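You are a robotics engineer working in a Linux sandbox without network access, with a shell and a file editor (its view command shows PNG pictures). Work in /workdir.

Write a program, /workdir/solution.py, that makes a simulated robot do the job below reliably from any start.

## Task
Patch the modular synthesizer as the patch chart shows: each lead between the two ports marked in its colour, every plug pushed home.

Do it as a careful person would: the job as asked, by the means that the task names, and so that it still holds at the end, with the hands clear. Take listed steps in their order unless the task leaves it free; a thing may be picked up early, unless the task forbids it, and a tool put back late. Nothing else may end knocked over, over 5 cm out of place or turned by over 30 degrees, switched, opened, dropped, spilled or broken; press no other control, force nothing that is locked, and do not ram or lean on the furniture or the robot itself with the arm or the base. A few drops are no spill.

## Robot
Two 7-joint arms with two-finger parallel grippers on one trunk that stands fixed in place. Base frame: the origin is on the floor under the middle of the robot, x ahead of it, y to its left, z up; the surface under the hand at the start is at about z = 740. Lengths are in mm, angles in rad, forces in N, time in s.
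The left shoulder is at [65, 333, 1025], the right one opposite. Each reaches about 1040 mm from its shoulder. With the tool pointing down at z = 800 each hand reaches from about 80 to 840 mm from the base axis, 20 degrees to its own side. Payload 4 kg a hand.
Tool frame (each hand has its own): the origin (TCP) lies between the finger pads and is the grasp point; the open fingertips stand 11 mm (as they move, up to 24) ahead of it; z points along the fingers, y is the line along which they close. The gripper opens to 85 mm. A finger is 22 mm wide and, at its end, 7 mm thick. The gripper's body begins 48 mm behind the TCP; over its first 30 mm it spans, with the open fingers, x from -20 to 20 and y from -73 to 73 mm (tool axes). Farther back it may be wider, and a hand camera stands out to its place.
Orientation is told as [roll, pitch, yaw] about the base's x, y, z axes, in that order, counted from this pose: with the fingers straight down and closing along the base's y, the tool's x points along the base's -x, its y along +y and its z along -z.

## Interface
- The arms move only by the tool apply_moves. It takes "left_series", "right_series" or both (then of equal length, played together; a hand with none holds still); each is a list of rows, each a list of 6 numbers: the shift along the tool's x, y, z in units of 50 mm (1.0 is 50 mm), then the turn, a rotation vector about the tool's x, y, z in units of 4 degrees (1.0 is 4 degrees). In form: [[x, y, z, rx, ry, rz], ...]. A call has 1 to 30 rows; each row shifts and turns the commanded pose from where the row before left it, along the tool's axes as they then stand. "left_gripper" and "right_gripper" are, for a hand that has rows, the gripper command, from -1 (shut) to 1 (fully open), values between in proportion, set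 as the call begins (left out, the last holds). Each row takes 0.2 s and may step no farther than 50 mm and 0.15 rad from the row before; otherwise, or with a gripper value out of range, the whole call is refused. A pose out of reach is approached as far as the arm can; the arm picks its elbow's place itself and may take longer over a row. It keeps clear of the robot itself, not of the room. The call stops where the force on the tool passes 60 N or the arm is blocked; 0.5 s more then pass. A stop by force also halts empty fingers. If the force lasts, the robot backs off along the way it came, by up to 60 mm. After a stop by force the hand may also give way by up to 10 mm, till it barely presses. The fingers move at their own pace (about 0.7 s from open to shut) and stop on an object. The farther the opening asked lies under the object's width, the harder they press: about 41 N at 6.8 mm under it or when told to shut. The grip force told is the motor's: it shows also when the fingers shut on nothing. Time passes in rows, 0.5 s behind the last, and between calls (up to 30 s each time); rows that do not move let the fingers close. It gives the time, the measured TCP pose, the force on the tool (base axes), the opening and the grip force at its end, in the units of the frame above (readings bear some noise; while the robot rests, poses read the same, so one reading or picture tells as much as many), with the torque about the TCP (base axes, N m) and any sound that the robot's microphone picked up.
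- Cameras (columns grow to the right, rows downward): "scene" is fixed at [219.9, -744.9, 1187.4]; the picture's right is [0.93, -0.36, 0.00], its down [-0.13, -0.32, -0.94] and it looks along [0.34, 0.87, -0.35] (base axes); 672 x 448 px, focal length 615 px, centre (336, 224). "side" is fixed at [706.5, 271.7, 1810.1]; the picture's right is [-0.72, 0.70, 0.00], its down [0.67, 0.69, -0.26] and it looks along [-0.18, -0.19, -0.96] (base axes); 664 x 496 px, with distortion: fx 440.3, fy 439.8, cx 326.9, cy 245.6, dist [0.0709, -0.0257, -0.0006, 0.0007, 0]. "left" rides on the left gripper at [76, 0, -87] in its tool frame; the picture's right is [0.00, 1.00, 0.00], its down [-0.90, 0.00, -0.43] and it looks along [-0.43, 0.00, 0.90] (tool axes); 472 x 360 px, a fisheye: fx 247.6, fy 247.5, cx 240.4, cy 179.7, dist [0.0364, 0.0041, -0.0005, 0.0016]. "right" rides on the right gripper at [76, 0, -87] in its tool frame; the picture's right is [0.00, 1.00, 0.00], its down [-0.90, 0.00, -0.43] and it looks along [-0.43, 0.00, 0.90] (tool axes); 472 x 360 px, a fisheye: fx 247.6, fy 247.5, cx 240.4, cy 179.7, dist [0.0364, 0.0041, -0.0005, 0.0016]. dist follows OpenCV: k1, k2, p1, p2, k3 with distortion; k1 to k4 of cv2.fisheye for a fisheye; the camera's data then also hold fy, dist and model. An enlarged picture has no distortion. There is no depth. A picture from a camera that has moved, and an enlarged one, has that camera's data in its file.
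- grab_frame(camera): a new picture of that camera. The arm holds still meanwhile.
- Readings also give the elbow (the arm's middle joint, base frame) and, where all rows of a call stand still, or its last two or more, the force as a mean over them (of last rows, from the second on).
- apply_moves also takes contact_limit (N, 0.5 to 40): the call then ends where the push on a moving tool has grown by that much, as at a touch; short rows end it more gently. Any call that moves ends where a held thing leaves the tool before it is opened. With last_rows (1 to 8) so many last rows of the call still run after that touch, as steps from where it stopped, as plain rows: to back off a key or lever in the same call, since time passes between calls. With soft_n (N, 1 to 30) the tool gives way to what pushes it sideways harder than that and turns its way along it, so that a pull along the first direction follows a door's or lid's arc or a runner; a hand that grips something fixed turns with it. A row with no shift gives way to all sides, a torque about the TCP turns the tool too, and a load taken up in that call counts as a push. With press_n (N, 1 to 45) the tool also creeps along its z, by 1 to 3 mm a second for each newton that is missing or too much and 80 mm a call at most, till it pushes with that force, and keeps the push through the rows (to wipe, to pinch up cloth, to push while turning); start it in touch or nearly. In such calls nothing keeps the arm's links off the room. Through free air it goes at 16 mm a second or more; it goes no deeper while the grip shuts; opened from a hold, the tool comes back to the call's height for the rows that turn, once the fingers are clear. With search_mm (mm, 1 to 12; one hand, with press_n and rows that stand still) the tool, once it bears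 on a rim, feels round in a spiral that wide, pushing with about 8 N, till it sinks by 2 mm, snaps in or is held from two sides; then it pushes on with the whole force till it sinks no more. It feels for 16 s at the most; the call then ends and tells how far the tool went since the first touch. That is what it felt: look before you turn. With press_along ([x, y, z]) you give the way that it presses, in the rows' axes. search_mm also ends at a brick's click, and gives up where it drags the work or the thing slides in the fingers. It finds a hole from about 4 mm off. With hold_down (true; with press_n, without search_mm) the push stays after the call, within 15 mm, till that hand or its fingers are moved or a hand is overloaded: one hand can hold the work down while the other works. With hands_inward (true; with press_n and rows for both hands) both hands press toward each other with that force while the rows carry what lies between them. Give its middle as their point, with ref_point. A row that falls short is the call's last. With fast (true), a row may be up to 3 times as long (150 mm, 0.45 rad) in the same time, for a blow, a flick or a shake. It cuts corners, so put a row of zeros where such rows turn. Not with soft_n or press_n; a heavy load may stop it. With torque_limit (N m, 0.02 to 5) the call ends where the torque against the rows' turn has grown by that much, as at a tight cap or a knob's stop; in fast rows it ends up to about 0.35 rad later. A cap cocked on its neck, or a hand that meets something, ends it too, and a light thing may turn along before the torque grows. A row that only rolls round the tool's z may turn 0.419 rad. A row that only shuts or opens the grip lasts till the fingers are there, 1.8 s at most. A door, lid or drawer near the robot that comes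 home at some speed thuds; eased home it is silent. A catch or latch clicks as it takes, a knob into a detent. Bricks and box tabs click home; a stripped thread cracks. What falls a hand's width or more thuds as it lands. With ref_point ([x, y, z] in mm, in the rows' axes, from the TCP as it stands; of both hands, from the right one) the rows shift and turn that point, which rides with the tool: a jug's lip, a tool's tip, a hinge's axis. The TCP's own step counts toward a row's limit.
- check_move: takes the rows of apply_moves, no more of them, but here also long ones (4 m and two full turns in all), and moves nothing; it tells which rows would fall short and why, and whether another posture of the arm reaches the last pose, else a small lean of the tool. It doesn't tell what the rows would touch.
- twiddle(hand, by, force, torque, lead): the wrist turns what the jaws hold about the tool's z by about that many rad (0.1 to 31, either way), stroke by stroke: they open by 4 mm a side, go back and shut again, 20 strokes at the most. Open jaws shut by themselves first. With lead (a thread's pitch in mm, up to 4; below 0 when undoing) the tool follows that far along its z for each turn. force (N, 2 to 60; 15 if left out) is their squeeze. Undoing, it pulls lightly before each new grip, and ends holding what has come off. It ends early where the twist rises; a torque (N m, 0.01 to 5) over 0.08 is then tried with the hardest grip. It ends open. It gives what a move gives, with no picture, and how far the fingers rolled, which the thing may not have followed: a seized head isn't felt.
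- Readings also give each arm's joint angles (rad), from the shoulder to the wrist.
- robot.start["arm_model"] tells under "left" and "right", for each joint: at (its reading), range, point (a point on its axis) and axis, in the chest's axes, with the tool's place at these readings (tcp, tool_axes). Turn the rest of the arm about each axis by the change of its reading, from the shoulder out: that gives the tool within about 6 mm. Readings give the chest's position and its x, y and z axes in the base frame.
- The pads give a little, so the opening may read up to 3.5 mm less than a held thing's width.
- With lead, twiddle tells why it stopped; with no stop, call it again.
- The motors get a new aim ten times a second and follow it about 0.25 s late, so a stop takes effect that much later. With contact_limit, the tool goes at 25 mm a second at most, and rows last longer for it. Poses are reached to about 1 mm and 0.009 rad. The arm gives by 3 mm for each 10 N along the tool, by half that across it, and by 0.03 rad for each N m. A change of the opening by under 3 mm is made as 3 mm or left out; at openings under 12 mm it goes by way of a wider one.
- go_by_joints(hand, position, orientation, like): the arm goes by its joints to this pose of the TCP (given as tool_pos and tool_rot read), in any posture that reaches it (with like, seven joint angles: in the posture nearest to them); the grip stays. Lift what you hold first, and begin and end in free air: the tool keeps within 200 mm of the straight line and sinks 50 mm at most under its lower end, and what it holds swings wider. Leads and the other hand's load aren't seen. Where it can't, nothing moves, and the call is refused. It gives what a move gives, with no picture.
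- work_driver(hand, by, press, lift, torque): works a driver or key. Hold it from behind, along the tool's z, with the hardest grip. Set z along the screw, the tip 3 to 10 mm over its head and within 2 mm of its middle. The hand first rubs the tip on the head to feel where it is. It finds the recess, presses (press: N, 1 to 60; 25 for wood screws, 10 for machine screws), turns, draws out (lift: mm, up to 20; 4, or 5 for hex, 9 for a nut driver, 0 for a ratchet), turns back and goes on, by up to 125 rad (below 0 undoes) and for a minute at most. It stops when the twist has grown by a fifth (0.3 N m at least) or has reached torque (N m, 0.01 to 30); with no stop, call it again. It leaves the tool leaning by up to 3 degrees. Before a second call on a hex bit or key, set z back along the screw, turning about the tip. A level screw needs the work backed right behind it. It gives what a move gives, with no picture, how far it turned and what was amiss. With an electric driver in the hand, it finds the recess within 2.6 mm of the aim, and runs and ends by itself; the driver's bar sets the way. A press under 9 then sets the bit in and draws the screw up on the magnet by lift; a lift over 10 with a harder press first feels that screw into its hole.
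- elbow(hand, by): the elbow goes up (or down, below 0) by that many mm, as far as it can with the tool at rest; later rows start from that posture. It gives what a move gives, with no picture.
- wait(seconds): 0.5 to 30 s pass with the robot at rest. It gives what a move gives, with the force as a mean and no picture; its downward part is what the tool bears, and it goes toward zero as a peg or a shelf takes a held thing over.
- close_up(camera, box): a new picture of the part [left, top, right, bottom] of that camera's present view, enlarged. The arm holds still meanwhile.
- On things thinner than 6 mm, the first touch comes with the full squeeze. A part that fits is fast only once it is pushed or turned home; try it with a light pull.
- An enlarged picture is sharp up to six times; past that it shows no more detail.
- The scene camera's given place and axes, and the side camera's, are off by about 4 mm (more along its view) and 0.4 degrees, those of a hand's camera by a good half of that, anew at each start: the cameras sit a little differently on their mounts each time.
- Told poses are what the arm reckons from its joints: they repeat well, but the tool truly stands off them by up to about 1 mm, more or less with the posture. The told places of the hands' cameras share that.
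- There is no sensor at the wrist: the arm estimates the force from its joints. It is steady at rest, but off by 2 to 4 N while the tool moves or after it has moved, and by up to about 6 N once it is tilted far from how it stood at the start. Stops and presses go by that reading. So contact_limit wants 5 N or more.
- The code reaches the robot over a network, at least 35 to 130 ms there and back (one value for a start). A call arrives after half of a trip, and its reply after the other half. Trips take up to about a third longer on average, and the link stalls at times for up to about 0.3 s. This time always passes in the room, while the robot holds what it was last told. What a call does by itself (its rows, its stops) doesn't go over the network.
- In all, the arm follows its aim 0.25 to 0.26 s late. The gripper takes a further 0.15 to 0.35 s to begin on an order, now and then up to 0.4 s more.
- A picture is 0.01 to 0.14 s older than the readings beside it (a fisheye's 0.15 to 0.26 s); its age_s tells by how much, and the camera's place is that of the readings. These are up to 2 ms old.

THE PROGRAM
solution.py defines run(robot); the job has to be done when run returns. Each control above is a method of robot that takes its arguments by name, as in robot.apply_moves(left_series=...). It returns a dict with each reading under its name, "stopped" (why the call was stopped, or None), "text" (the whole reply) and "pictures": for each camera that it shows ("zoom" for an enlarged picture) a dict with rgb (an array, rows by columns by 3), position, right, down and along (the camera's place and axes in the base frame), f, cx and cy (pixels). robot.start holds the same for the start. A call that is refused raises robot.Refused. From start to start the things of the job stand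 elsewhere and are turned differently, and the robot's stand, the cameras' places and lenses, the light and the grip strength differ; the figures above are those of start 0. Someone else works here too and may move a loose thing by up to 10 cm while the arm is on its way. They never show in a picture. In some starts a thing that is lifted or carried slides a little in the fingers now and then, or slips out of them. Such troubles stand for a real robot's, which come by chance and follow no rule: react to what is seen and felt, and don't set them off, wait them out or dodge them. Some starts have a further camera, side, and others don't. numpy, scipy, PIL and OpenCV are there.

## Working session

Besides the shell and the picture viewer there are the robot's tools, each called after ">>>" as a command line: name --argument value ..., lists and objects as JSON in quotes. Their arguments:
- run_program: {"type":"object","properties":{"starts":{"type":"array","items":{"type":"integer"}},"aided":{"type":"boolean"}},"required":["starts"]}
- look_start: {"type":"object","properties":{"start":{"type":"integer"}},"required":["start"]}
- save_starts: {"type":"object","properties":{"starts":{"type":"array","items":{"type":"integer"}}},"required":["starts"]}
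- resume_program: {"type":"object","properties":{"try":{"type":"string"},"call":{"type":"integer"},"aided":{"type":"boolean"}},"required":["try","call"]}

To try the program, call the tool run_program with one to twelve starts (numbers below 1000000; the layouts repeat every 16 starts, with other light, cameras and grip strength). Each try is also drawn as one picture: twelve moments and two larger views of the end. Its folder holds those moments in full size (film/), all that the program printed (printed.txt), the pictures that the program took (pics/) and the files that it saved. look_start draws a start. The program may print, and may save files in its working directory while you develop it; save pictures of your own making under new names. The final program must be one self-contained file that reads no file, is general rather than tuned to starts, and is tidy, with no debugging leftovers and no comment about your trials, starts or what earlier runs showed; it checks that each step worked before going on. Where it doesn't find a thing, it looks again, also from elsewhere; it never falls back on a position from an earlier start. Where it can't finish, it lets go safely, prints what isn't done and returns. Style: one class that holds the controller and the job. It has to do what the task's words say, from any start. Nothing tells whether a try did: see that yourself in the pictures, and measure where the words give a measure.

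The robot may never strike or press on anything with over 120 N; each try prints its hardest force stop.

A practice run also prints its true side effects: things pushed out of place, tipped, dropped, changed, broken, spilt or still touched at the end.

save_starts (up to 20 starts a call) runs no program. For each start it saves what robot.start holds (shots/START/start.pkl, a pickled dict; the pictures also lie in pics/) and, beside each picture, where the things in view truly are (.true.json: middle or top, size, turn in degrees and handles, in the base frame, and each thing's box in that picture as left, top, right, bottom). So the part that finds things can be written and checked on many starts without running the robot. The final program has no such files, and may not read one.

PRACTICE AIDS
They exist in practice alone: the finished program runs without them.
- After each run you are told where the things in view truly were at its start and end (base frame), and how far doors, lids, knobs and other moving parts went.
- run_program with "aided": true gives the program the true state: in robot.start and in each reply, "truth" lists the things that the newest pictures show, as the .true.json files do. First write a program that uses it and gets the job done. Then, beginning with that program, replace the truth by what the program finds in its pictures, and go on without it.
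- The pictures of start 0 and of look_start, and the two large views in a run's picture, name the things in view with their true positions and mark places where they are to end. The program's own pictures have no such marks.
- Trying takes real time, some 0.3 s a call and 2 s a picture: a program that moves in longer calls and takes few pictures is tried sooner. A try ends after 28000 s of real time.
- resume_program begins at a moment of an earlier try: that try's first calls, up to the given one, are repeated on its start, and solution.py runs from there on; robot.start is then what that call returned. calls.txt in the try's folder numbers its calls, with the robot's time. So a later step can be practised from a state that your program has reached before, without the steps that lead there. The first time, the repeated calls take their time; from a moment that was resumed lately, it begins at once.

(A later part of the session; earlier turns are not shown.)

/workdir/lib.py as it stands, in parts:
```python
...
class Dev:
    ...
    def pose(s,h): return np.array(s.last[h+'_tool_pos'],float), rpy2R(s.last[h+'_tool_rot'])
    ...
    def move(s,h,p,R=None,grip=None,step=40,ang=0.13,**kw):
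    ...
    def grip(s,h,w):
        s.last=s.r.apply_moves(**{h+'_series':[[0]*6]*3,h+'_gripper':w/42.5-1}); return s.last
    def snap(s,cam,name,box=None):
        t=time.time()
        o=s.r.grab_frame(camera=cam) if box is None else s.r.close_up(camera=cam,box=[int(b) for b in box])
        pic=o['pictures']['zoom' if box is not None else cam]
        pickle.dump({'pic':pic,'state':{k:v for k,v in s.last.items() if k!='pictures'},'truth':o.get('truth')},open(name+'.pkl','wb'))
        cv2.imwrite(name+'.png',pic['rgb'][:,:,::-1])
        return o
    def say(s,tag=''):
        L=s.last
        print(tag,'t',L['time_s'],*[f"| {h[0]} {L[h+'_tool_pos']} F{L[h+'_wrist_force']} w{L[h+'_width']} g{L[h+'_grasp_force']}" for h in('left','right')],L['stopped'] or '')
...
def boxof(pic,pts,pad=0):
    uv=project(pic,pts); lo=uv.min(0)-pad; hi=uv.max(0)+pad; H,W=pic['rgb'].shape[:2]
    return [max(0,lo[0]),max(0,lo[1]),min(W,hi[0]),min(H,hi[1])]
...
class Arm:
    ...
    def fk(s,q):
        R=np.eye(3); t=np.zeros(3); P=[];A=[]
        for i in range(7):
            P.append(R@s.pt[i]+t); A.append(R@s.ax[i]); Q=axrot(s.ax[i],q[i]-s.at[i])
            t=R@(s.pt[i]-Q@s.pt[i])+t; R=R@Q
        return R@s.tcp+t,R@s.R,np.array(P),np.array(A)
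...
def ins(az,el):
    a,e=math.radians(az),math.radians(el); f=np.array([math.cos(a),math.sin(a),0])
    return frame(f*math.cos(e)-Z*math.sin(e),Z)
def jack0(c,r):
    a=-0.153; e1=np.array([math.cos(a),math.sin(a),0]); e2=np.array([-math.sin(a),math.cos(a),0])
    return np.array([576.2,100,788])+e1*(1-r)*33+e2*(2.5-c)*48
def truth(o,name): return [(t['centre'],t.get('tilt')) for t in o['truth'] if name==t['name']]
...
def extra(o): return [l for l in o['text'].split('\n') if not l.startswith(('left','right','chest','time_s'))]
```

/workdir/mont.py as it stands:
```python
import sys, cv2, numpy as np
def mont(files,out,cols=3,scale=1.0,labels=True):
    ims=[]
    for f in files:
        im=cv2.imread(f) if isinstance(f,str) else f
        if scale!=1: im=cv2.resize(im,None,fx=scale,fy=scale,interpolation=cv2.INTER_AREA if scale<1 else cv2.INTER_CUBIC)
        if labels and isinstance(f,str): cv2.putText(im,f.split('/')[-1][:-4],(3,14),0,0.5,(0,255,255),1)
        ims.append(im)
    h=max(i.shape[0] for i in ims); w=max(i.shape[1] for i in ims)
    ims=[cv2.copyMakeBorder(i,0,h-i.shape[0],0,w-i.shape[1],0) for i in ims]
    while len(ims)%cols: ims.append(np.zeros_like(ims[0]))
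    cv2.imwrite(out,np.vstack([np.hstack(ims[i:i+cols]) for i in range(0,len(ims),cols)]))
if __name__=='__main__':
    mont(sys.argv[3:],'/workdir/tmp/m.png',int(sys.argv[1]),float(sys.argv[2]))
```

View /workdir/tmp/m.png

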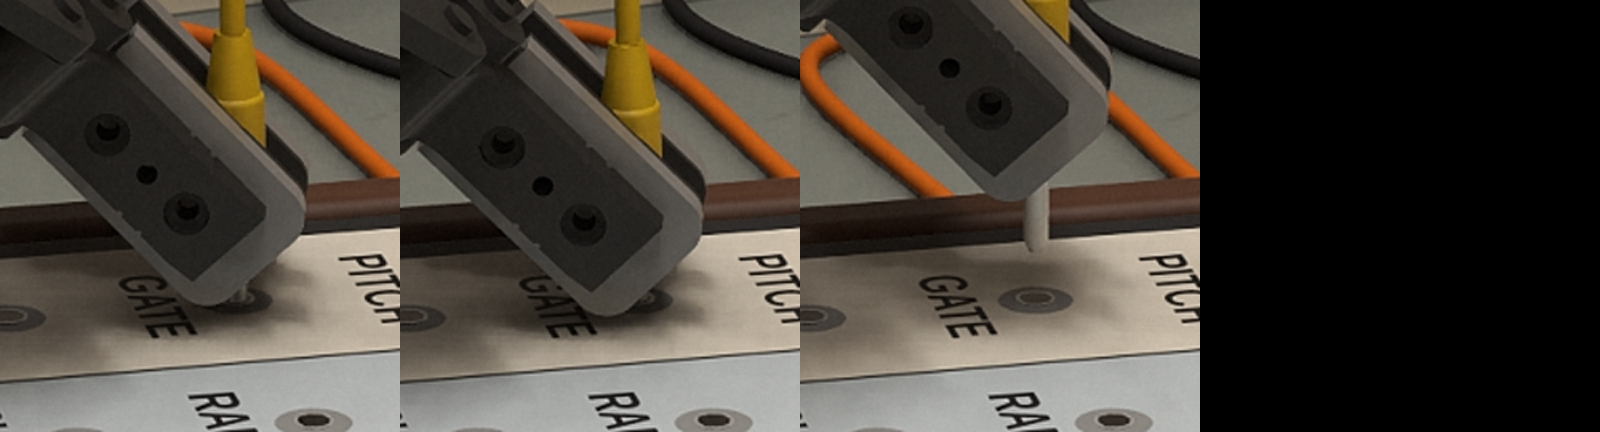

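```bash
cd /workdir; cat > exp.py <<'EOF'
def run(robot):
    d=Dev(robot); t0=time.time(); sc=pickle.load(open('/workdir/shots/0/start.pkl','rb'))['pictures']['scene']
    J=jack0(0,1)
    p,R=d.pose('left')
    d.grip('left',18)
    o=d.snap('scene','a0',boxof(sc,[J+[0,0,50],J-[0,0,20]],10)); print(truth(o,'yellow plug'))
    R=ins(-25,45)
    d.move('left',p+[0,0,7],R); d.grip('left',0); d.say('regrip')
    def steps(h,zs,tag,lim=30):
        for z in zs:
            d.last=robot.apply_moves(**{h+'_series':[[float(x) for x in R.T@Z*z/50]+[0,0,0]]}); L=d.last; print(tag,np.round(L[h+'_tool_pos']-p,1),L[h+'_tool_rot'],L[h+'_wrist_force'],extra(L))
            if z<0 and L[h+'_wrist_force'][2]>lim or L[h+'_wrist_force'][2]<-7: break
        d.cmd[h]=d.pose(h)
    steps('left',[-2]*13,'push')
    o=d.snap('scene','a1',boxof(sc,[J+[0,0,50],J-[0,0,20]],10)); print(truth(o,'yellow plug'))
    steps('left',[3]*9,'pull')
    o=d.snap('scene','a2',boxof(sc,[J+[0,0,50],J-[0,0,20]],10)); print(truth(o,'yellow plug'))
    q=d.pose('left')[0]; d.move('left',q,R)
    d.last=robot.apply_moves(left_series=[[0]*6]*5,press_n=25,press_along=[float(x) for x in R.T@-Z]); d.say('press'); print(extra(d.last)); d.cmd['left']=d.pose('left')
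    d.grip('left',20); d.move('left',d.pose('left')[0]-R[:,2]*60,R)
    o=d.snap('scene','a3',boxof(sc,[J+[0,0,50],J-[0,0,20]],10)); print(truth(o,'yellow plug'))
    d.move('left',[500,300,950],ins(-40,45))
    R=ins(5,45); J=jack0(2,0); pr=J+[-1,-1,1]-R@[-19.2,0,38.1]
    d.move('right',pr+[0,0,40],R); d.snap('scene','a4'); d.move('right',pr+[0,0,4],R)
    o=d.snap('scene','a5',boxof(sc,[J+[0,0,50],J-[0,0,20]],10)); print(truth(o,'yellow plug'))
    d.last=robot.apply_moves(right_series=[[0]*6]*5,press_n=25,search_mm=6,press_along=[float(x) for x in R.T@-Z]); d.say('search'); print(extra(d.last)); d.cmd['right']=d.pose('right')
    o=d.snap('scene','a6',boxof(sc,[J+[0,0,50],J-[0,0,20]],10)); print(truth(o,'yellow plug'))
    d.grip('right',20); d.move('right',d.pose('right')[0]-R[:,2]*100,R)
    o=d.snap('scene','a7',boxof(sc,[J+[0,0,50],J-[0,0,20]],10)); print(truth(o,'yellow plug'))
    d.move('right',[450,-150,1000],ins(45,45)); d.last=robot.wait(seconds=4)
    d.snap('scene','a8',[250,120,470,300]); d.snap('side','a9',[230,190,420,360]);
EOF
cat lib.py exp.py > solution.py
```

```text
(no output)
```

>>> resume_program --try "runs/011_start0" --call 63 --aided true

```text
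start 0: the program ran to its end; ended at 136 s after 46 calls; force stops 0; side effects: none; picture: runs/014_start0/film.png
truly, at the start (base frame, mm): red lead middle [454.0, 420.0, 742.0]; red plug middle [481.0, 329.0, 744.0], turned 65.0 degrees; red plug middle [516.0, 348.0, 744.0], turned 172.0 degrees; yellow lead middle [516.0, -204.0, 742.0]; yellow plug middle [447.0, -138.0, 744.0], turned -171.0 degrees; yellow plug middle [480.0, -116.0, 744.0], turned 61.0 degrees; blue lead middle [588.0, 416.0, 742.0]; blue plug middle [570.0, 322.0, 744.0], turned 38.0 degrees; blue plug middle [610.0, 323.0, 744.0], turned 145.0 degrees; green lead middle [624.0, -214.0, 742.0]; green plug middle [604.0, -120.0, 744.0], turned 155.0 degrees; green plug middle [644.0, -120.0, 744.0], turned 27.0 degrees; orange lead middle [664.0, 402.0, 742.0]; orange plug middle [644.0, 309.0, 744.0], turned 43.0 degrees; orange plug middle [684.0, 309.0, 744.0], turned 136.0 degrees; purple lead middle [750.0, -247.0, 742.0]
truly, at the end (base frame, mm): red lead middle [454.0, 420.0, 742.0]; red plug middle [481.0, 329.0, 744.0], turned 65.0 degrees; red plug middle [516.0, 348.0, 744.0], turned 172.0 degrees; yellow lead middle [636.0, 166.0, 875.0]; yellow plug middle [611.0, 117.0, 807.0], turned -19.0 degrees; yellow plug middle [594.0, 217.0, 801.0], turned -28.0 degrees; blue lead middle [588.0, 416.0, 742.0]; blue plug middle [570.0, 322.0, 744.0], turned 38.0 degrees; blue plug middle [610.0, 323.0, 744.0], turned 145.0 degrees; green lead middle [624.0, -214.0, 742.0]; green plug middle [604.0, -120.0, 744.0], turned 155.0 degrees; green plug middle [644.0, -120.0, 744.0], turned 27.0 degrees; orange lead middle [664.0, 402.0, 742.0]; orange plug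 middle [644.0, 309.0, 744.0], turned 43.0 degrees; orange plug middle [684.0, 309.0, 744.0], turned 136.0 degrees; purple lead middle [750.0, -247.0, 742.0]
], 1)]
regrip t 95.9 | l [580.5, 219.8, 826.0] F[2.5, -2.4, 1.4] w8.9 g40.3 | r [562.8, 43.6, 913.5] F[-0.3, 1.3, -0.9] w8.9 g40.6 
push [0.2 0.6 7. ] [0.005, 0.79, 2.707] [1.3, -2.1, 4.8] []
push [0.1 0.6 7. ] [0.005, 0.794, 2.705] [0.1, -1.6, 8.1] []
push [0.1 0.6 6.5] [0.005, 0.796, 2.705] [-0.8, -1.0, 10.5] []
push [0.1 0.7 5.9] [0.003, 0.797, 2.705] [-1.6, -0.7, 12.5] []
push [0.  0.8 4. ] [0.003, 0.797, 2.703] [1.5, -2.2, 9.3] []
push [0.1 0.7 1.4] [0.003, 0.797, 2.703] [-0.9, -0.7, 12.6] ['heard: snap']
push [0.1 0.7 1.4] [0.003, 0.799, 2.703] [-1.6, -0.5, 14.3] []
push [0.  0.7 1.4] [0.003, 0.801, 2.704] [-3.0, -0.1, 17.6] []
push [0.  0.7 1.3] [0.004, 0.805, 2.705] [-4.4, 0.4, 21.0] []
push [0.  0.7 1.2] [0.003, 0.808, 2.705] [-5.5, 0.7, 24.1] []
push [0.1 0.7 1.2] [0.003, 0.812, 2.704] [-6.7, 1.0, 27.6] []
push [0.2 0.6 1.1] [0.003, 0.815, 2.704] [-8.1, 1.5, 30.7] []
[([574.0, 50.0, 897.0], 6), ([594.0, 217.0, 800.0], 0)]
pull [0.3 0.6 1.1] [0.003, 0.812, 2.704] [-6.3, 0.9, 26.2] []
pull [0.4 0.5 1.1] [0.003, 0.81, 2.705] [-4.9, 0.6, 22.3] []
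pull [0.5 0.5 1.2] [0.004, 0.804, 2.705] [-3.0, 0.0, 17.3] []
pull [0.6 0.4 1.3] [0.004, 0.801, 2.705] [-1.2, -0.7, 12.2] []
pull [0.7 0.4 1.4] [0.004, 0.797, 2.705] [0.8, -1.1, 7.1] []
pull [0.8 0.3 1.5] [0.003, 0.794, 2.705] [4.7, -2.3, 1.6] []
pull [0.9 0.3 1.6] [0.004, 0.791, 2.705] [7.1, -3.0, -0.3] []
pull [0.9 0.1 1.8] [0.004, 0.787, 2.705] [8.5, -3.5, -1.5] []
pull [1.  0.1 5.1] [0.004, 0.787, 2.705] [8.5, -3.9, -2.2] []
[([575.0, 50.0, 896.0], 6), ([595.0, 217.0, 804.0], 2)]
MOVE left [581. 219. 824.] -> [581.1 219.1 828.2] err 4.1 0.009 None
press t 114.2 | l [580.4, 219.3, 820.1] F[-6.3, -0.8, 22.6] w8.9 g41.1 | r [562.0, 43.4, 914.0] F[-0.2, 1.6, -1.0] w8.9 g40.8 
[]
MOVE left [543. 238. 862.] -> [543.9 238.1 849.8] err 12.0 0.022 None
[([575.0, 50.0, 897.0], 6), ([594.0, 217.0, 801.0], 1)]
[([612.0, 118.0, 817.0], 6), ([594.0, 217.0, 801.0], 1)]
search t 125.8 | l [500.4, 299.8, 949.9] F[1.7, -1.6, -0.3] w20.4 g0.1 | r [595.9, 115.6, 823.8] F[2.2, 1.9, 0.0] w8.9 g40.8 stopped in row 5 (right hand): it sank and bears again, or is held from two sides; the commanded pose is now the measured one
['the right tool went since the first touch: [-1.7, -1.1, -7.3]', 'stopped in row 5 (right hand): it sank and bears again, or is held from two sides; the commanded pose is now the measured one']
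[([610.0, 117.0, 807.0], 6), ([594.0, 217.0, 801.0], 0)]
[([611.0, 117.0, 807.0], 3), ([594.0, 217.0, 801.0], 0)]
```

```bash
cd /workdir; cd $(ls -d runs/*/ | tail -1); cat printed.txt | head -20;  python3 ../../mont.py 4 0.7 a?.png
```

```text
[([575.0, 50.0, 897.0], 6), ([594.0, 217.0, 806.0], 1)]
regrip t 95.9 | l [580.5, 219.8, 826.0] F[2.5, -2.4, 1.4] w8.9 g40.3 | r [562.8, 43.6, 913.5] F[-0.3, 1.3, -0.9] w8.9 g40.6 
push [0.2 0.6 7. ] [0.005, 0.79, 2.707] [1.3, -2.1, 4.8] []
push [0.1 0.6 7. ] [0.005, 0.794, 2.705] [0.1, -1.6, 8.1] []
push [0.1 0.6 6.5] [0.005, 0.796, 2.705] [-0.8, -1.0, 10.5] []
push [0.1 0.7 5.9] [0.003, 0.797, 2.705] [-1.6, -0.7, 12.5] []
push [0.  0.8 4. ] [0.003, 0.797, 2.703] [1.5, -2.2, 9.3] []
push [0.1 0.7 1.4] [0.003, 0.797, 2.703] [-0.9, -0.7, 12.6] ['heard: snap']
push [0.1 0.7 1.4] [0.003, 0.799, 2.703] [-1.6, -0.5, 14.3] []
push [0.  0.7 1.4] [0.003, 0.801, 2.704] [-3.0, -0.1, 17.6] []
push [0.  0.7 1.3] [0.004, 0.805, 2.705] [-4.4, 0.4, 21.0] []
push [0.  0.7 1.2] [0.003, 0.808, 2.705] [-5.5, 0.7, 24.1] []
push [0.1 0.7 1.2] [0.003, 0.812, 2.704] [-6.7, 1.0, 27.6] []
push [0.2 0.6 1.1] [0.003, 0.815, 2.704] [-8.1, 1.5, 30.7] []
[([574.0, 50.0, 897.0], 6), ([594.0, 217.0, 800.0], 0)]
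pull [0.3 0.6 1.1] [0.003, 0.812, 2.704] [-6.3, 0.9, 26.2] []
pull [0.4 0.5 1.1] [0.003, 0.81, 2.705] [-4.9, 0.6, 22.3] []
pull [0.5 0.5 1.2] [0.004, 0.804, 2.705] [-3.0, 0.0, 17.3] []
pull [0.6 0.4 1.3] [0.004, 0.801, 2.705] [-1.2, -0.7, 12.2] []
pull [0.7 0.4 1.4] [0.004, 0.797, 2.705] [0.8, -1.1, 7.1] []
```

View /workdir/tmp/m.png

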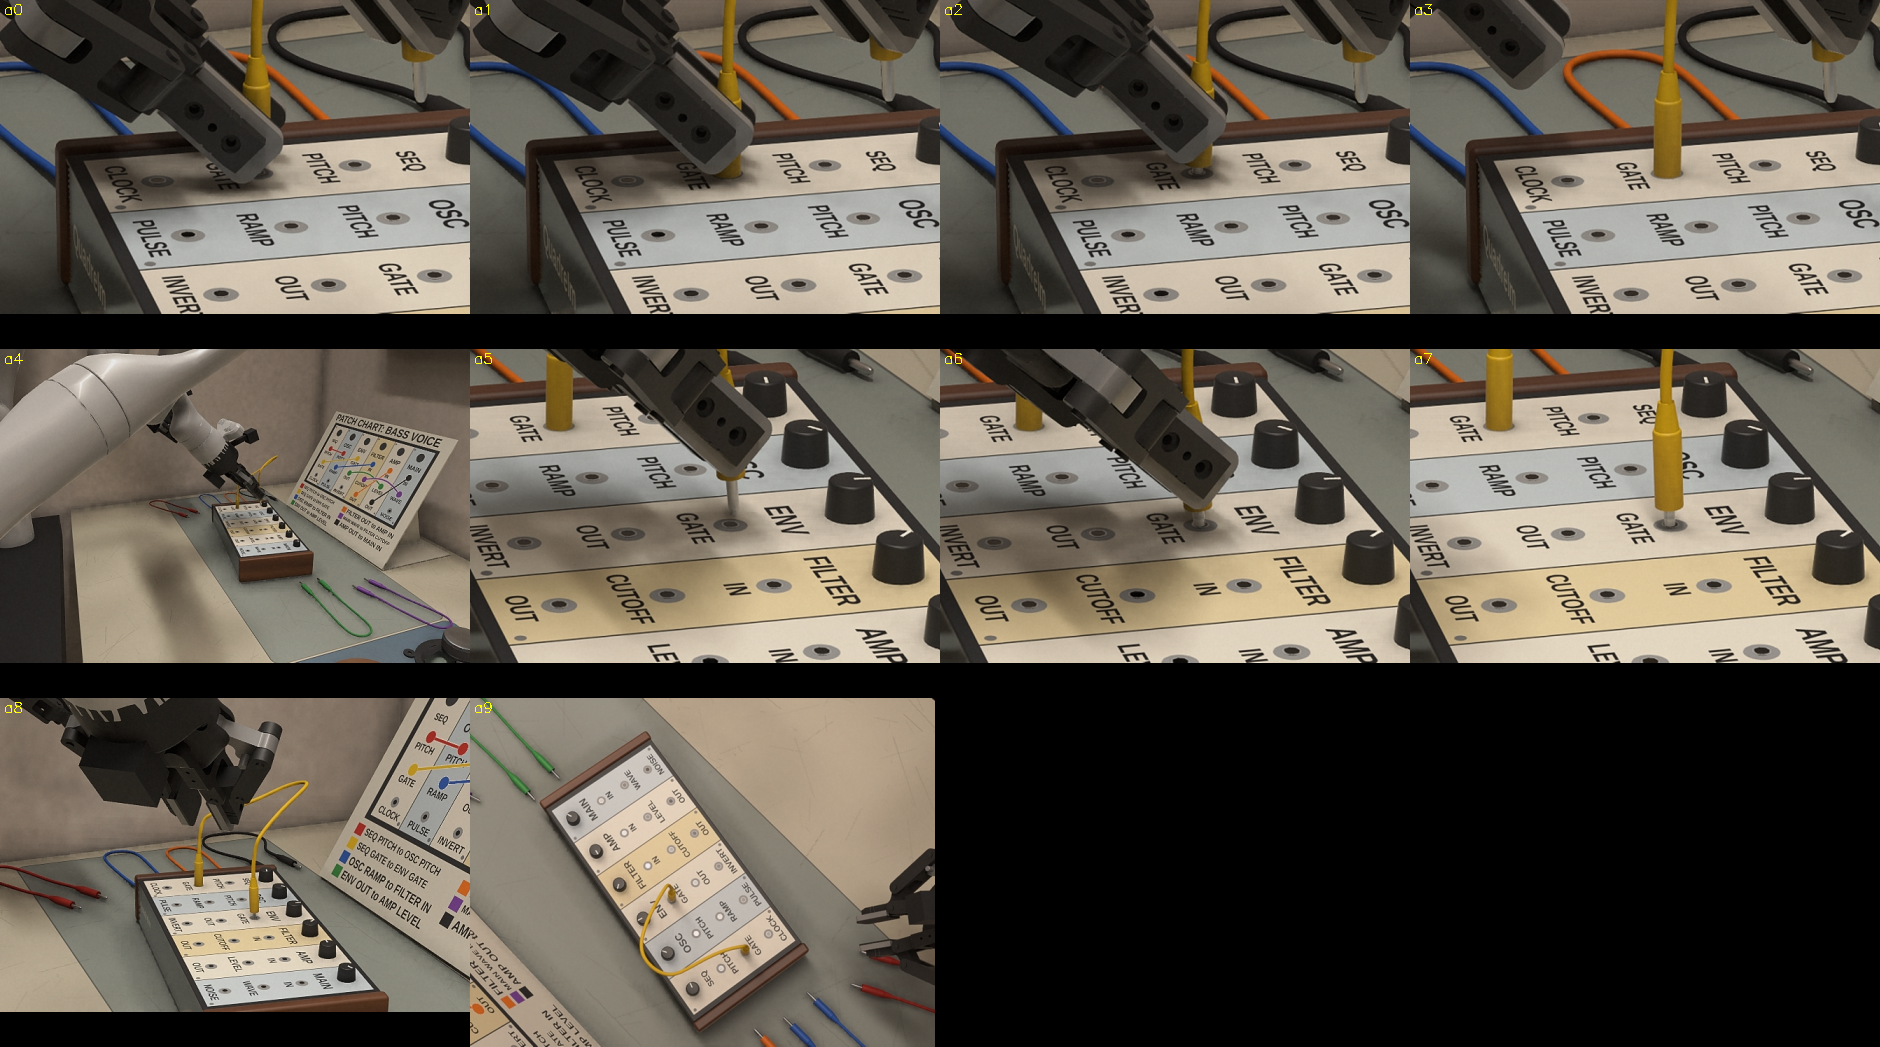

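```bash
cd /workdir
cat > tmp/t5.py <<'EOF'
import sys; sys.path.insert(0,'/workdir')
from lib import *
st=pickle.load(open('shots/0/start.pkl','rb'))
A={h:Arm(st,h) for h in('left','right')}
def follow(a,q,p,R,W=np.ones(7),n=40):
    p0,Ra,_,_=a.fk(q); w=Rot.from_matrix(Ra.T@R).as_rotvec(); q=np.array(q,float)
    for i in range(1,n+1):
        pi=p0+(np.array(p)-p0)*i/n; Ri=Ra@Rot.from_rotvec(w*i/n).as_matrix()
        for k in range(3):
            x,Q,P,Ax=a.fk(q); e=np.r_[(pi-x)/300,Rot.from_matrix(Ri@Q.T).as_rotvec()]
            J=np.vstack([np.cross(Ax,x-P).T/300,Ax.T]); q+=W*(J.T@np.linalg.solve((J*W)@J.T+1e-5*np.eye(6),e))
    return q
data=[('right',[0.483, 0.382, -0.309, 0.974, 0.113, 1.801, 0.82],[420,-130,1080],ins(80,60),[-0.056, 0.094, -0.215, 1.787, -0.52, 1.131, 1.438]),
('right',[-0.056, 0.094, -0.215, 1.787, -0.52, 1.131, 1.438],[420,-70,900],ins(80,25),[-0.827, 1.264, -1.253, 2.283, -1.269, 0.002, 2.806]),
('right',[-0.827, 1.264, -1.253, 2.283, -1.269, 0.002, 2.806],[400,-140,940],ins(70,45),[-0.834, 0.452, -0.993, 2.337, -1.047, 0.396, 2.138]),
('right',[-0.834, 0.452, -0.993, 2.337, -1.047, 0.396, 2.138],[397.8, -36.8, 904.4],ins(70,45),[-0.541, 0.873, -1.332, 2.346, -1.073, -0.318, 1.998]),
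('right',[-0.642, 0.763, -1.347, 2.302, -1.229, -0.286, 2.009],[562.8,43.7,913.6],ins(30,45),[-0.009, 0.937, -1.192, 1.915, -1.192, -0.913, 1.491]),
('left',[0.229, 0.124, 0.14, 2.243, 1.887, -0.679, -1.192],[582,224,894],ins(-25,45),[0.241, 0.485, 0.278, 2.238, 0.927, -0.518, -0.627]),
('left',[-0.014, 0.286, 0.305, 2.269, 1.984, -0.988, -0.744],[397.6, 83.8, 935.8],ins(-70,45),[0.25, 0.271, 0.12, 2.365, 1.641, -0.705, -0.75])]
for h,q,p,R,o in data:
    print(h,follow(A[h],q,p,R).round(2),np.round(o,2))
EOF
python3 tmp/t5.py
```

```text
right [-0.05  0.1  -0.2   1.79 -0.53  1.14  1.44] [-0.06  0.09 -0.22  1.79 -0.52  1.13  1.44]
right [-0.3   0.75 -0.33  2.3  -1.62  0.9   3.03] [-0.83  1.26 -1.25  2.28 -1.27  0.    2.81]
right [-0.8   0.43 -0.95  2.34 -1.08  0.42  2.16] [-0.83  0.45 -0.99  2.34 -1.05  0.4   2.14]
right [-0.55  0.91 -1.37  2.34 -1.14 -0.37  2.06] [-0.54  0.87 -1.33  2.35 -1.07 -0.32  2.  ]
right [-0.01  0.94 -1.2   1.92 -1.18 -0.92  1.49] [-0.01  0.94 -1.19  1.92 -1.19 -0.91  1.49]
left [ 0.27  0.48  0.3   2.24  0.91 -0.52 -0.62] [ 0.24  0.48  0.28  2.24  0.93 -0.52 -0.63]
left [ 0.26  0.27  0.13  2.37  1.64 -0.71 -0.75] [ 0.25  0.27  0.12  2.37  1.64 -0.7  -0.75]
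```

```bash
cd /workdir && ls -la && cat lib.py && ls runs tmp
```

```text
total 60
drwxr-xr-x  7 agent agent 4096 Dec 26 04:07 .
drwxr-xr-x 22 root  root  4096 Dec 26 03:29 ..
-rw-r--r--  1 agent agent 2256 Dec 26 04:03 exp.py
-rw-r--r--  1 agent agent 7625 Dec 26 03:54 lib.py
-rw-r--r--  1 agent agent  814 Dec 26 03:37 mont.py
drwxr-xr-x  2 agent agent 4096 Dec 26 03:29 pics
drwxr-xr-x 15 agent agent 4096 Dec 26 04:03 runs
drwxr-xr-x 18 agent agent 4096 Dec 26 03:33 shots
-rw-r--r--  1 agent agent 9881 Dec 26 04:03 solution.py
drwxr-xr-x  3 agent agent 4096 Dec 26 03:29 start0
drwxr-xr-x  2 agent agent 4096 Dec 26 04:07 tmp
import math, time, pickle
import numpy as np, cv2
from scipy.spatial.transform import Rotation as Rot
R0=np.diag([-1.,1.,-1.])
def rpy2R(r): return Rot.from_euler('xyz',r).as_matrix()@R0
def R2rpy(R): return Rot.from_matrix(R@R0.T).as_euler('xyz')
def unit(v): v=np.asarray(v,float); return v/np.linalg.norm(v)
def frame(z,x):
    z=unit(z); x=np.asarray(x,float); x=unit(x-z*(x@z)); return np.column_stack([x,np.cross(z,x),z])
def rot(axis,deg): return Rot.from_rotvec(unit(axis)*math.radians(deg)).as_matrix()
class Dev:
    def __init__(s,robot):
        s.r=robot; s.last=robot.start; s.n=0
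        s.cmd={h:s.pose(h) for h in('left','right')}
    def pose(s,h): return np.array(s.last[h+'_tool_pos'],float), rpy2R(s.last[h+'_tool_rot'])
    def rows(s,h,p,R,step=40,ang=0.13,n=None):
        p0,Ra=s.cmd[h]; p=np.asarray(p,float)
        w=Rot.from_matrix(Ra.T@R).as_rotvec()
        if n is None: n=max(1,math.ceil(np.linalg.norm(p-p0)/step),math.ceil(np.linalg.norm(w)/ang))
        out=[]
        for i in range(n):
            Ri=Ra@Rot.from_rotvec(w*i/n).as_matrix()
            out.append(list(Ri.T@(p-p0)/n/50)+list(np.degrees(w/n)/4))
        return [[float(x) for x in r] for r in out]
    def move(s,h,p,R=None,grip=None,step=40,ang=0.13,**kw):
        if R is None: R=s.cmd[h][1]
        rows=s.rows(h,p,R,step,ang)
        for i in range(0,len(rows),30):
            a={h+'_series':rows[i:i+30]}
            if grip is not None: a[h+'_gripper']=grip
            s.last=s.r.apply_moves(**a,**kw)
            if s.last['stopped']: break
        s.cmd[h]=(np.asarray(p,float),R)
        q,Q=s.pose(h)
        err=np.linalg.norm(q-p); ea=np.linalg.norm(Rot.from_matrix(Q.T@R).as_rotvec())
        if s.last['stopped'] or err>3 or ea>0.03:
            print('MOVE',h,np.round(p),'->',q,'err',round(err,1),round(ea,3),s.last['stopped']); s.cmd[h]=(q,Q)
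        return s.last
    def grip(s,h,w):
        s.last=s.r.apply_moves(**{h+'_series':[[0]*6]*3,h+'_gripper':w/42.5-1}); return s.last
    def snap(s,cam,name,box=None):
        t=time.time()
        o=s.r.grab_frame(camera=cam) if box is None else s.r.close_up(camera=cam,box=[int(b) for b in box])
        pic=o['pictures']['zoom' if box is not None else cam]
        pickle.dump({'pic':pic,'state':{k:v for k,v in s.last.items() if k!='pictures'},'truth':o.get('truth')},open(name+'.pkl','wb'))
        cv2.imwrite(name+'.png',pic['rgb'][:,:,::-1])
        return o
    def say(s,tag=''):
        L=s.last
        print(tag,'t',L['time_s'],*[f"| {h[0]} {L[h+'_tool_pos']} F{L[h+'_wrist_force']} w{L[h+'_width']} g{L[h+'_grasp_force']}" for h in('left','right')],L['stopped'] or '')
    def js(s,h): print(h,s.last[h+'_joint angles'],s.last[h+'_elbow'])
def project(pic,P):
    P=np.asarray(P,float); d=P-pic['position']
    x,y,z=d@pic['right'],d@pic['down'],d@pic['along']
    fy=pic.get('fy',pic['f'])
    if pic.get('model')=='fisheye':
        r=np.hypot(x,y)+1e-9; t=np.arctan2(r,z); k=pic['dist']; t2=t*t
        s=t*(1+t2*(k[0]+t2*(k[1]+t2*(k[2]+t2*k[3]))))/r; a,b=x*s,y*s
    else:
        a,b=x/z,y/z
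        if pic.get('model')=='radial':
            k=pic['dist']; r2=a*a+b*b; g=1+r2*(k[0]+r2*(k[1]+r2*k[4]))
            a,b=a*g+2*k[2]*a*b+k[3]*(r2+2*a*a),b*g+k[2]*(r2+2*b*b)+2*k[3]*a*b
    return np.stack([pic['f']*a+pic['cx'],fy*b+pic['cy']],-1)
def rays(pic,uv):
    uv=np.asarray(uv,float); fy=pic.get('fy',pic['f'])
    a,b=(uv[...,0]-pic['cx'])/pic['f'],(uv[...,1]-pic['cy'])/fy
    if pic.get('model')=='fisheye':
        r=np.hypot(a,b)+1e-12; t=r.copy(); k=pic['dist']
        for _ in range(8):
            t2=t*t; t=r/(1+t2*(k[0]+t2*(k[1]+t2*(k[2]+t2*k[3]))))
        v=np.stack([np.sin(t)*a/r,np.sin(t)*b/r,np.cos(t)],-1)
    else: v=np.stack([a,b,np.ones_like(a)],-1)
    v=v@np.array([pic['right'],pic['down'],pic['along']])
    return v/np.linalg.norm(v,axis=-1,keepdims=True)
def warp(pic,o,ex,ey,w,h):
    j,i=np.meshgrid(np.arange(w),np.arange(h))
    P=np.asarray(o,float)+j[...,None]*np.asarray(ex,float)+i[...,None]*np.asarray(ey,float)
    uv=project(pic,P).astype(np.float32)
    return cv2.remap(pic['rgb'],uv[...,0],uv[...,1],cv2.INTER_LINEAR)
def boxof(pic,pts,pad=0):
    uv=project(pic,pts); lo=uv.min(0)-pad; hi=uv.max(0)+pad; H,W=pic['rgb'].shape[:2]
    return [max(0,lo[0]),max(0,lo[1]),min(W,hi[0]),min(H,hi[1])]
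Z=np.array([0,0,1.])
def tilted(dv,th,side=-1):
    th=math.radians(th); dv=unit(dv)
    return frame(math.sin(th)*dv-math.cos(th)*Z, side*(math.cos(th)*dv+math.sin(th)*Z))
def axrot(a,t):
    K=np.array([[0,-a[2],a[1]],[a[2],0,-a[0]],[-a[1],a[0],0]]); return np.eye(3)+math.sin(t)*K+(1-math.cos(t))*K@K
class Arm:
    def __init__(s,start,h):
        m=start['arm_model'][h]; c=np.array(start['chest position'])
        s.at=np.array(m['at']); s.lo,s.hi=np.array(m['range']).T; s.pt=np.array(m['point'])+c
        s.ax=np.array([unit(a) for a in m['axis']]); s.tcp=np.array(m['tcp'])+c; s.R=np.array(m['tool_axes']).T
    def fk(s,q):
        R=np.eye(3); t=np.zeros(3); P=[];A=[]
        for i in range(7):
            P.append(R@s.pt[i]+t); A.append(R@s.ax[i]); Q=axrot(s.ax[i],q[i]-s.at[i])
            t=R@(s.pt[i]-Q@s.pt[i])+t; R=R@Q
        return R@s.tcp+t,R@s.R,np.array(P),np.array(A)
    def ik(s,p,R,q0,pull=None,it=60):
        q=np.array(q0,float)
        for k in range(it):
            a,Q,P,A=s.fk(q); e=np.r_[(p-a)/300,Rot.from_matrix(R@Q.T).as_rotvec()]
            J=np.vstack([np.cross(A,a-P).T/300,A.T]); Ji=J.T@np.linalg.inv(J@J.T+1e-4*np.eye(6)); dq=Ji@e
            if pull is not None and k<it-8: dq+=(np.eye(7)-Ji@J)@(pull-q)*0.3
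            dq*=min(1,0.4/(abs(dq).max()+1e-9)); q=np.clip(q+dq,s.lo+0.03,s.hi-0.03)
            if abs(dq).max()<1e-4: break
        return q,np.linalg.norm(e)
def down(deg): return frame(-Z,[math.cos(math.radians(deg)),math.sin(math.radians(deg)),0])
NAT=np.array([0,0.5,0,1.5,0,1.0,0])
def gbj(d,h,p,R,j6=1.0):
    A=Arm(d.r.start if 'arm_model' in d.r.start else pickle.load(open('/workdir/shots/0/start.pkl','rb')),h)
    q0=NAT.copy(); q0[5]=j6; nat=q0.copy(); q0[0]=-math.atan2(p[1]-(330 if h=='left' else -330),p[0]-60)*(1 if h=='left' else -1)
    like=q0
    if A: like,e=A.ik(np.array(p,float),R,q0,nat); print('ik',like.round(2),round(e,4))
    d.last=d.r.go_by_joints(hand=h,position=[float(x) for x in p],orientation=[float(x) for x in R2rpy(R)],like=[float(x) for x in like])
    d.cmd[h]=d.pose(h); print(d.last[h+'_joint angles'],d.last['stopped'])

def ins(az,el):
    a,e=math.radians(az),math.radians(el); f=np.array([math.cos(a),math.sin(a),0])
    return frame(f*math.cos(e)-Z*math.sin(e),Z)
def jack0(c,r):
    a=-0.153; e1=np.array([math.cos(a),math.sin(a),0]); e2=np.array([-math.sin(a),math.cos(a),0])
    return np.array([576.2,100,788])+e1*(1-r)*33+e2*(2.5-c)*48
def truth(o,name): return [(t['centre'],t.get('tilt')) for t in o['truth'] if name==t['name']]
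def both(d,pl,Rl,pr,Rr,step=40,ang=0.13,**kw):
    n=max(len(d.rows('left',pl,Rl,step,ang)),len(d.rows('right',pr,Rr,step,ang)))
    a,b=d.rows('left',pl,Rl,n=n),d.rows('right',pr,Rr,n=n)
    for i in range(0,n,30): d.last=d.r.apply_moves(left_series=a[i:i+30],right_series=b[i:i+30],**kw)
    for h,p,R in(('left',pl,Rl),('right',pr,Rr)):
        d.cmd[h]=(np.array(p,float),R); q,Q=d.pose(h)
        err=np.linalg.norm(q-p); ea=np.linalg.norm(Rot.from_matrix(Q.T@R).as_rotvec())
        if d.last['stopped'] or err>3 or ea>0.03:
            print('MOVE',h,np.round(p),'->',q,'err',round(err,1),round(ea,3),d.last['stopped']); d.cmd[h]=(q,Q)
def extra(o): return [l for l in o['text'].split('\n') if not l.startswith(('left','right','chest','time_s'))]
runs:
002_start15
003_start0
004_start0
005_start0
006_start0
007_start0
008_start0
009_start0
010_start0
011_start0
012_start0
013_start0
014_start0

tmp:
m.png
m_left0.png
m_left1.png
m_right0.png
m_right1.png
m_scene0.png
m_scene1.png
m_scene2.png
m_scene3.png
m_side0.png
m_side1.png
m_side2.png
m_side3.png
t1.py
t2.py
t3.py
t4.py
t5.py
```

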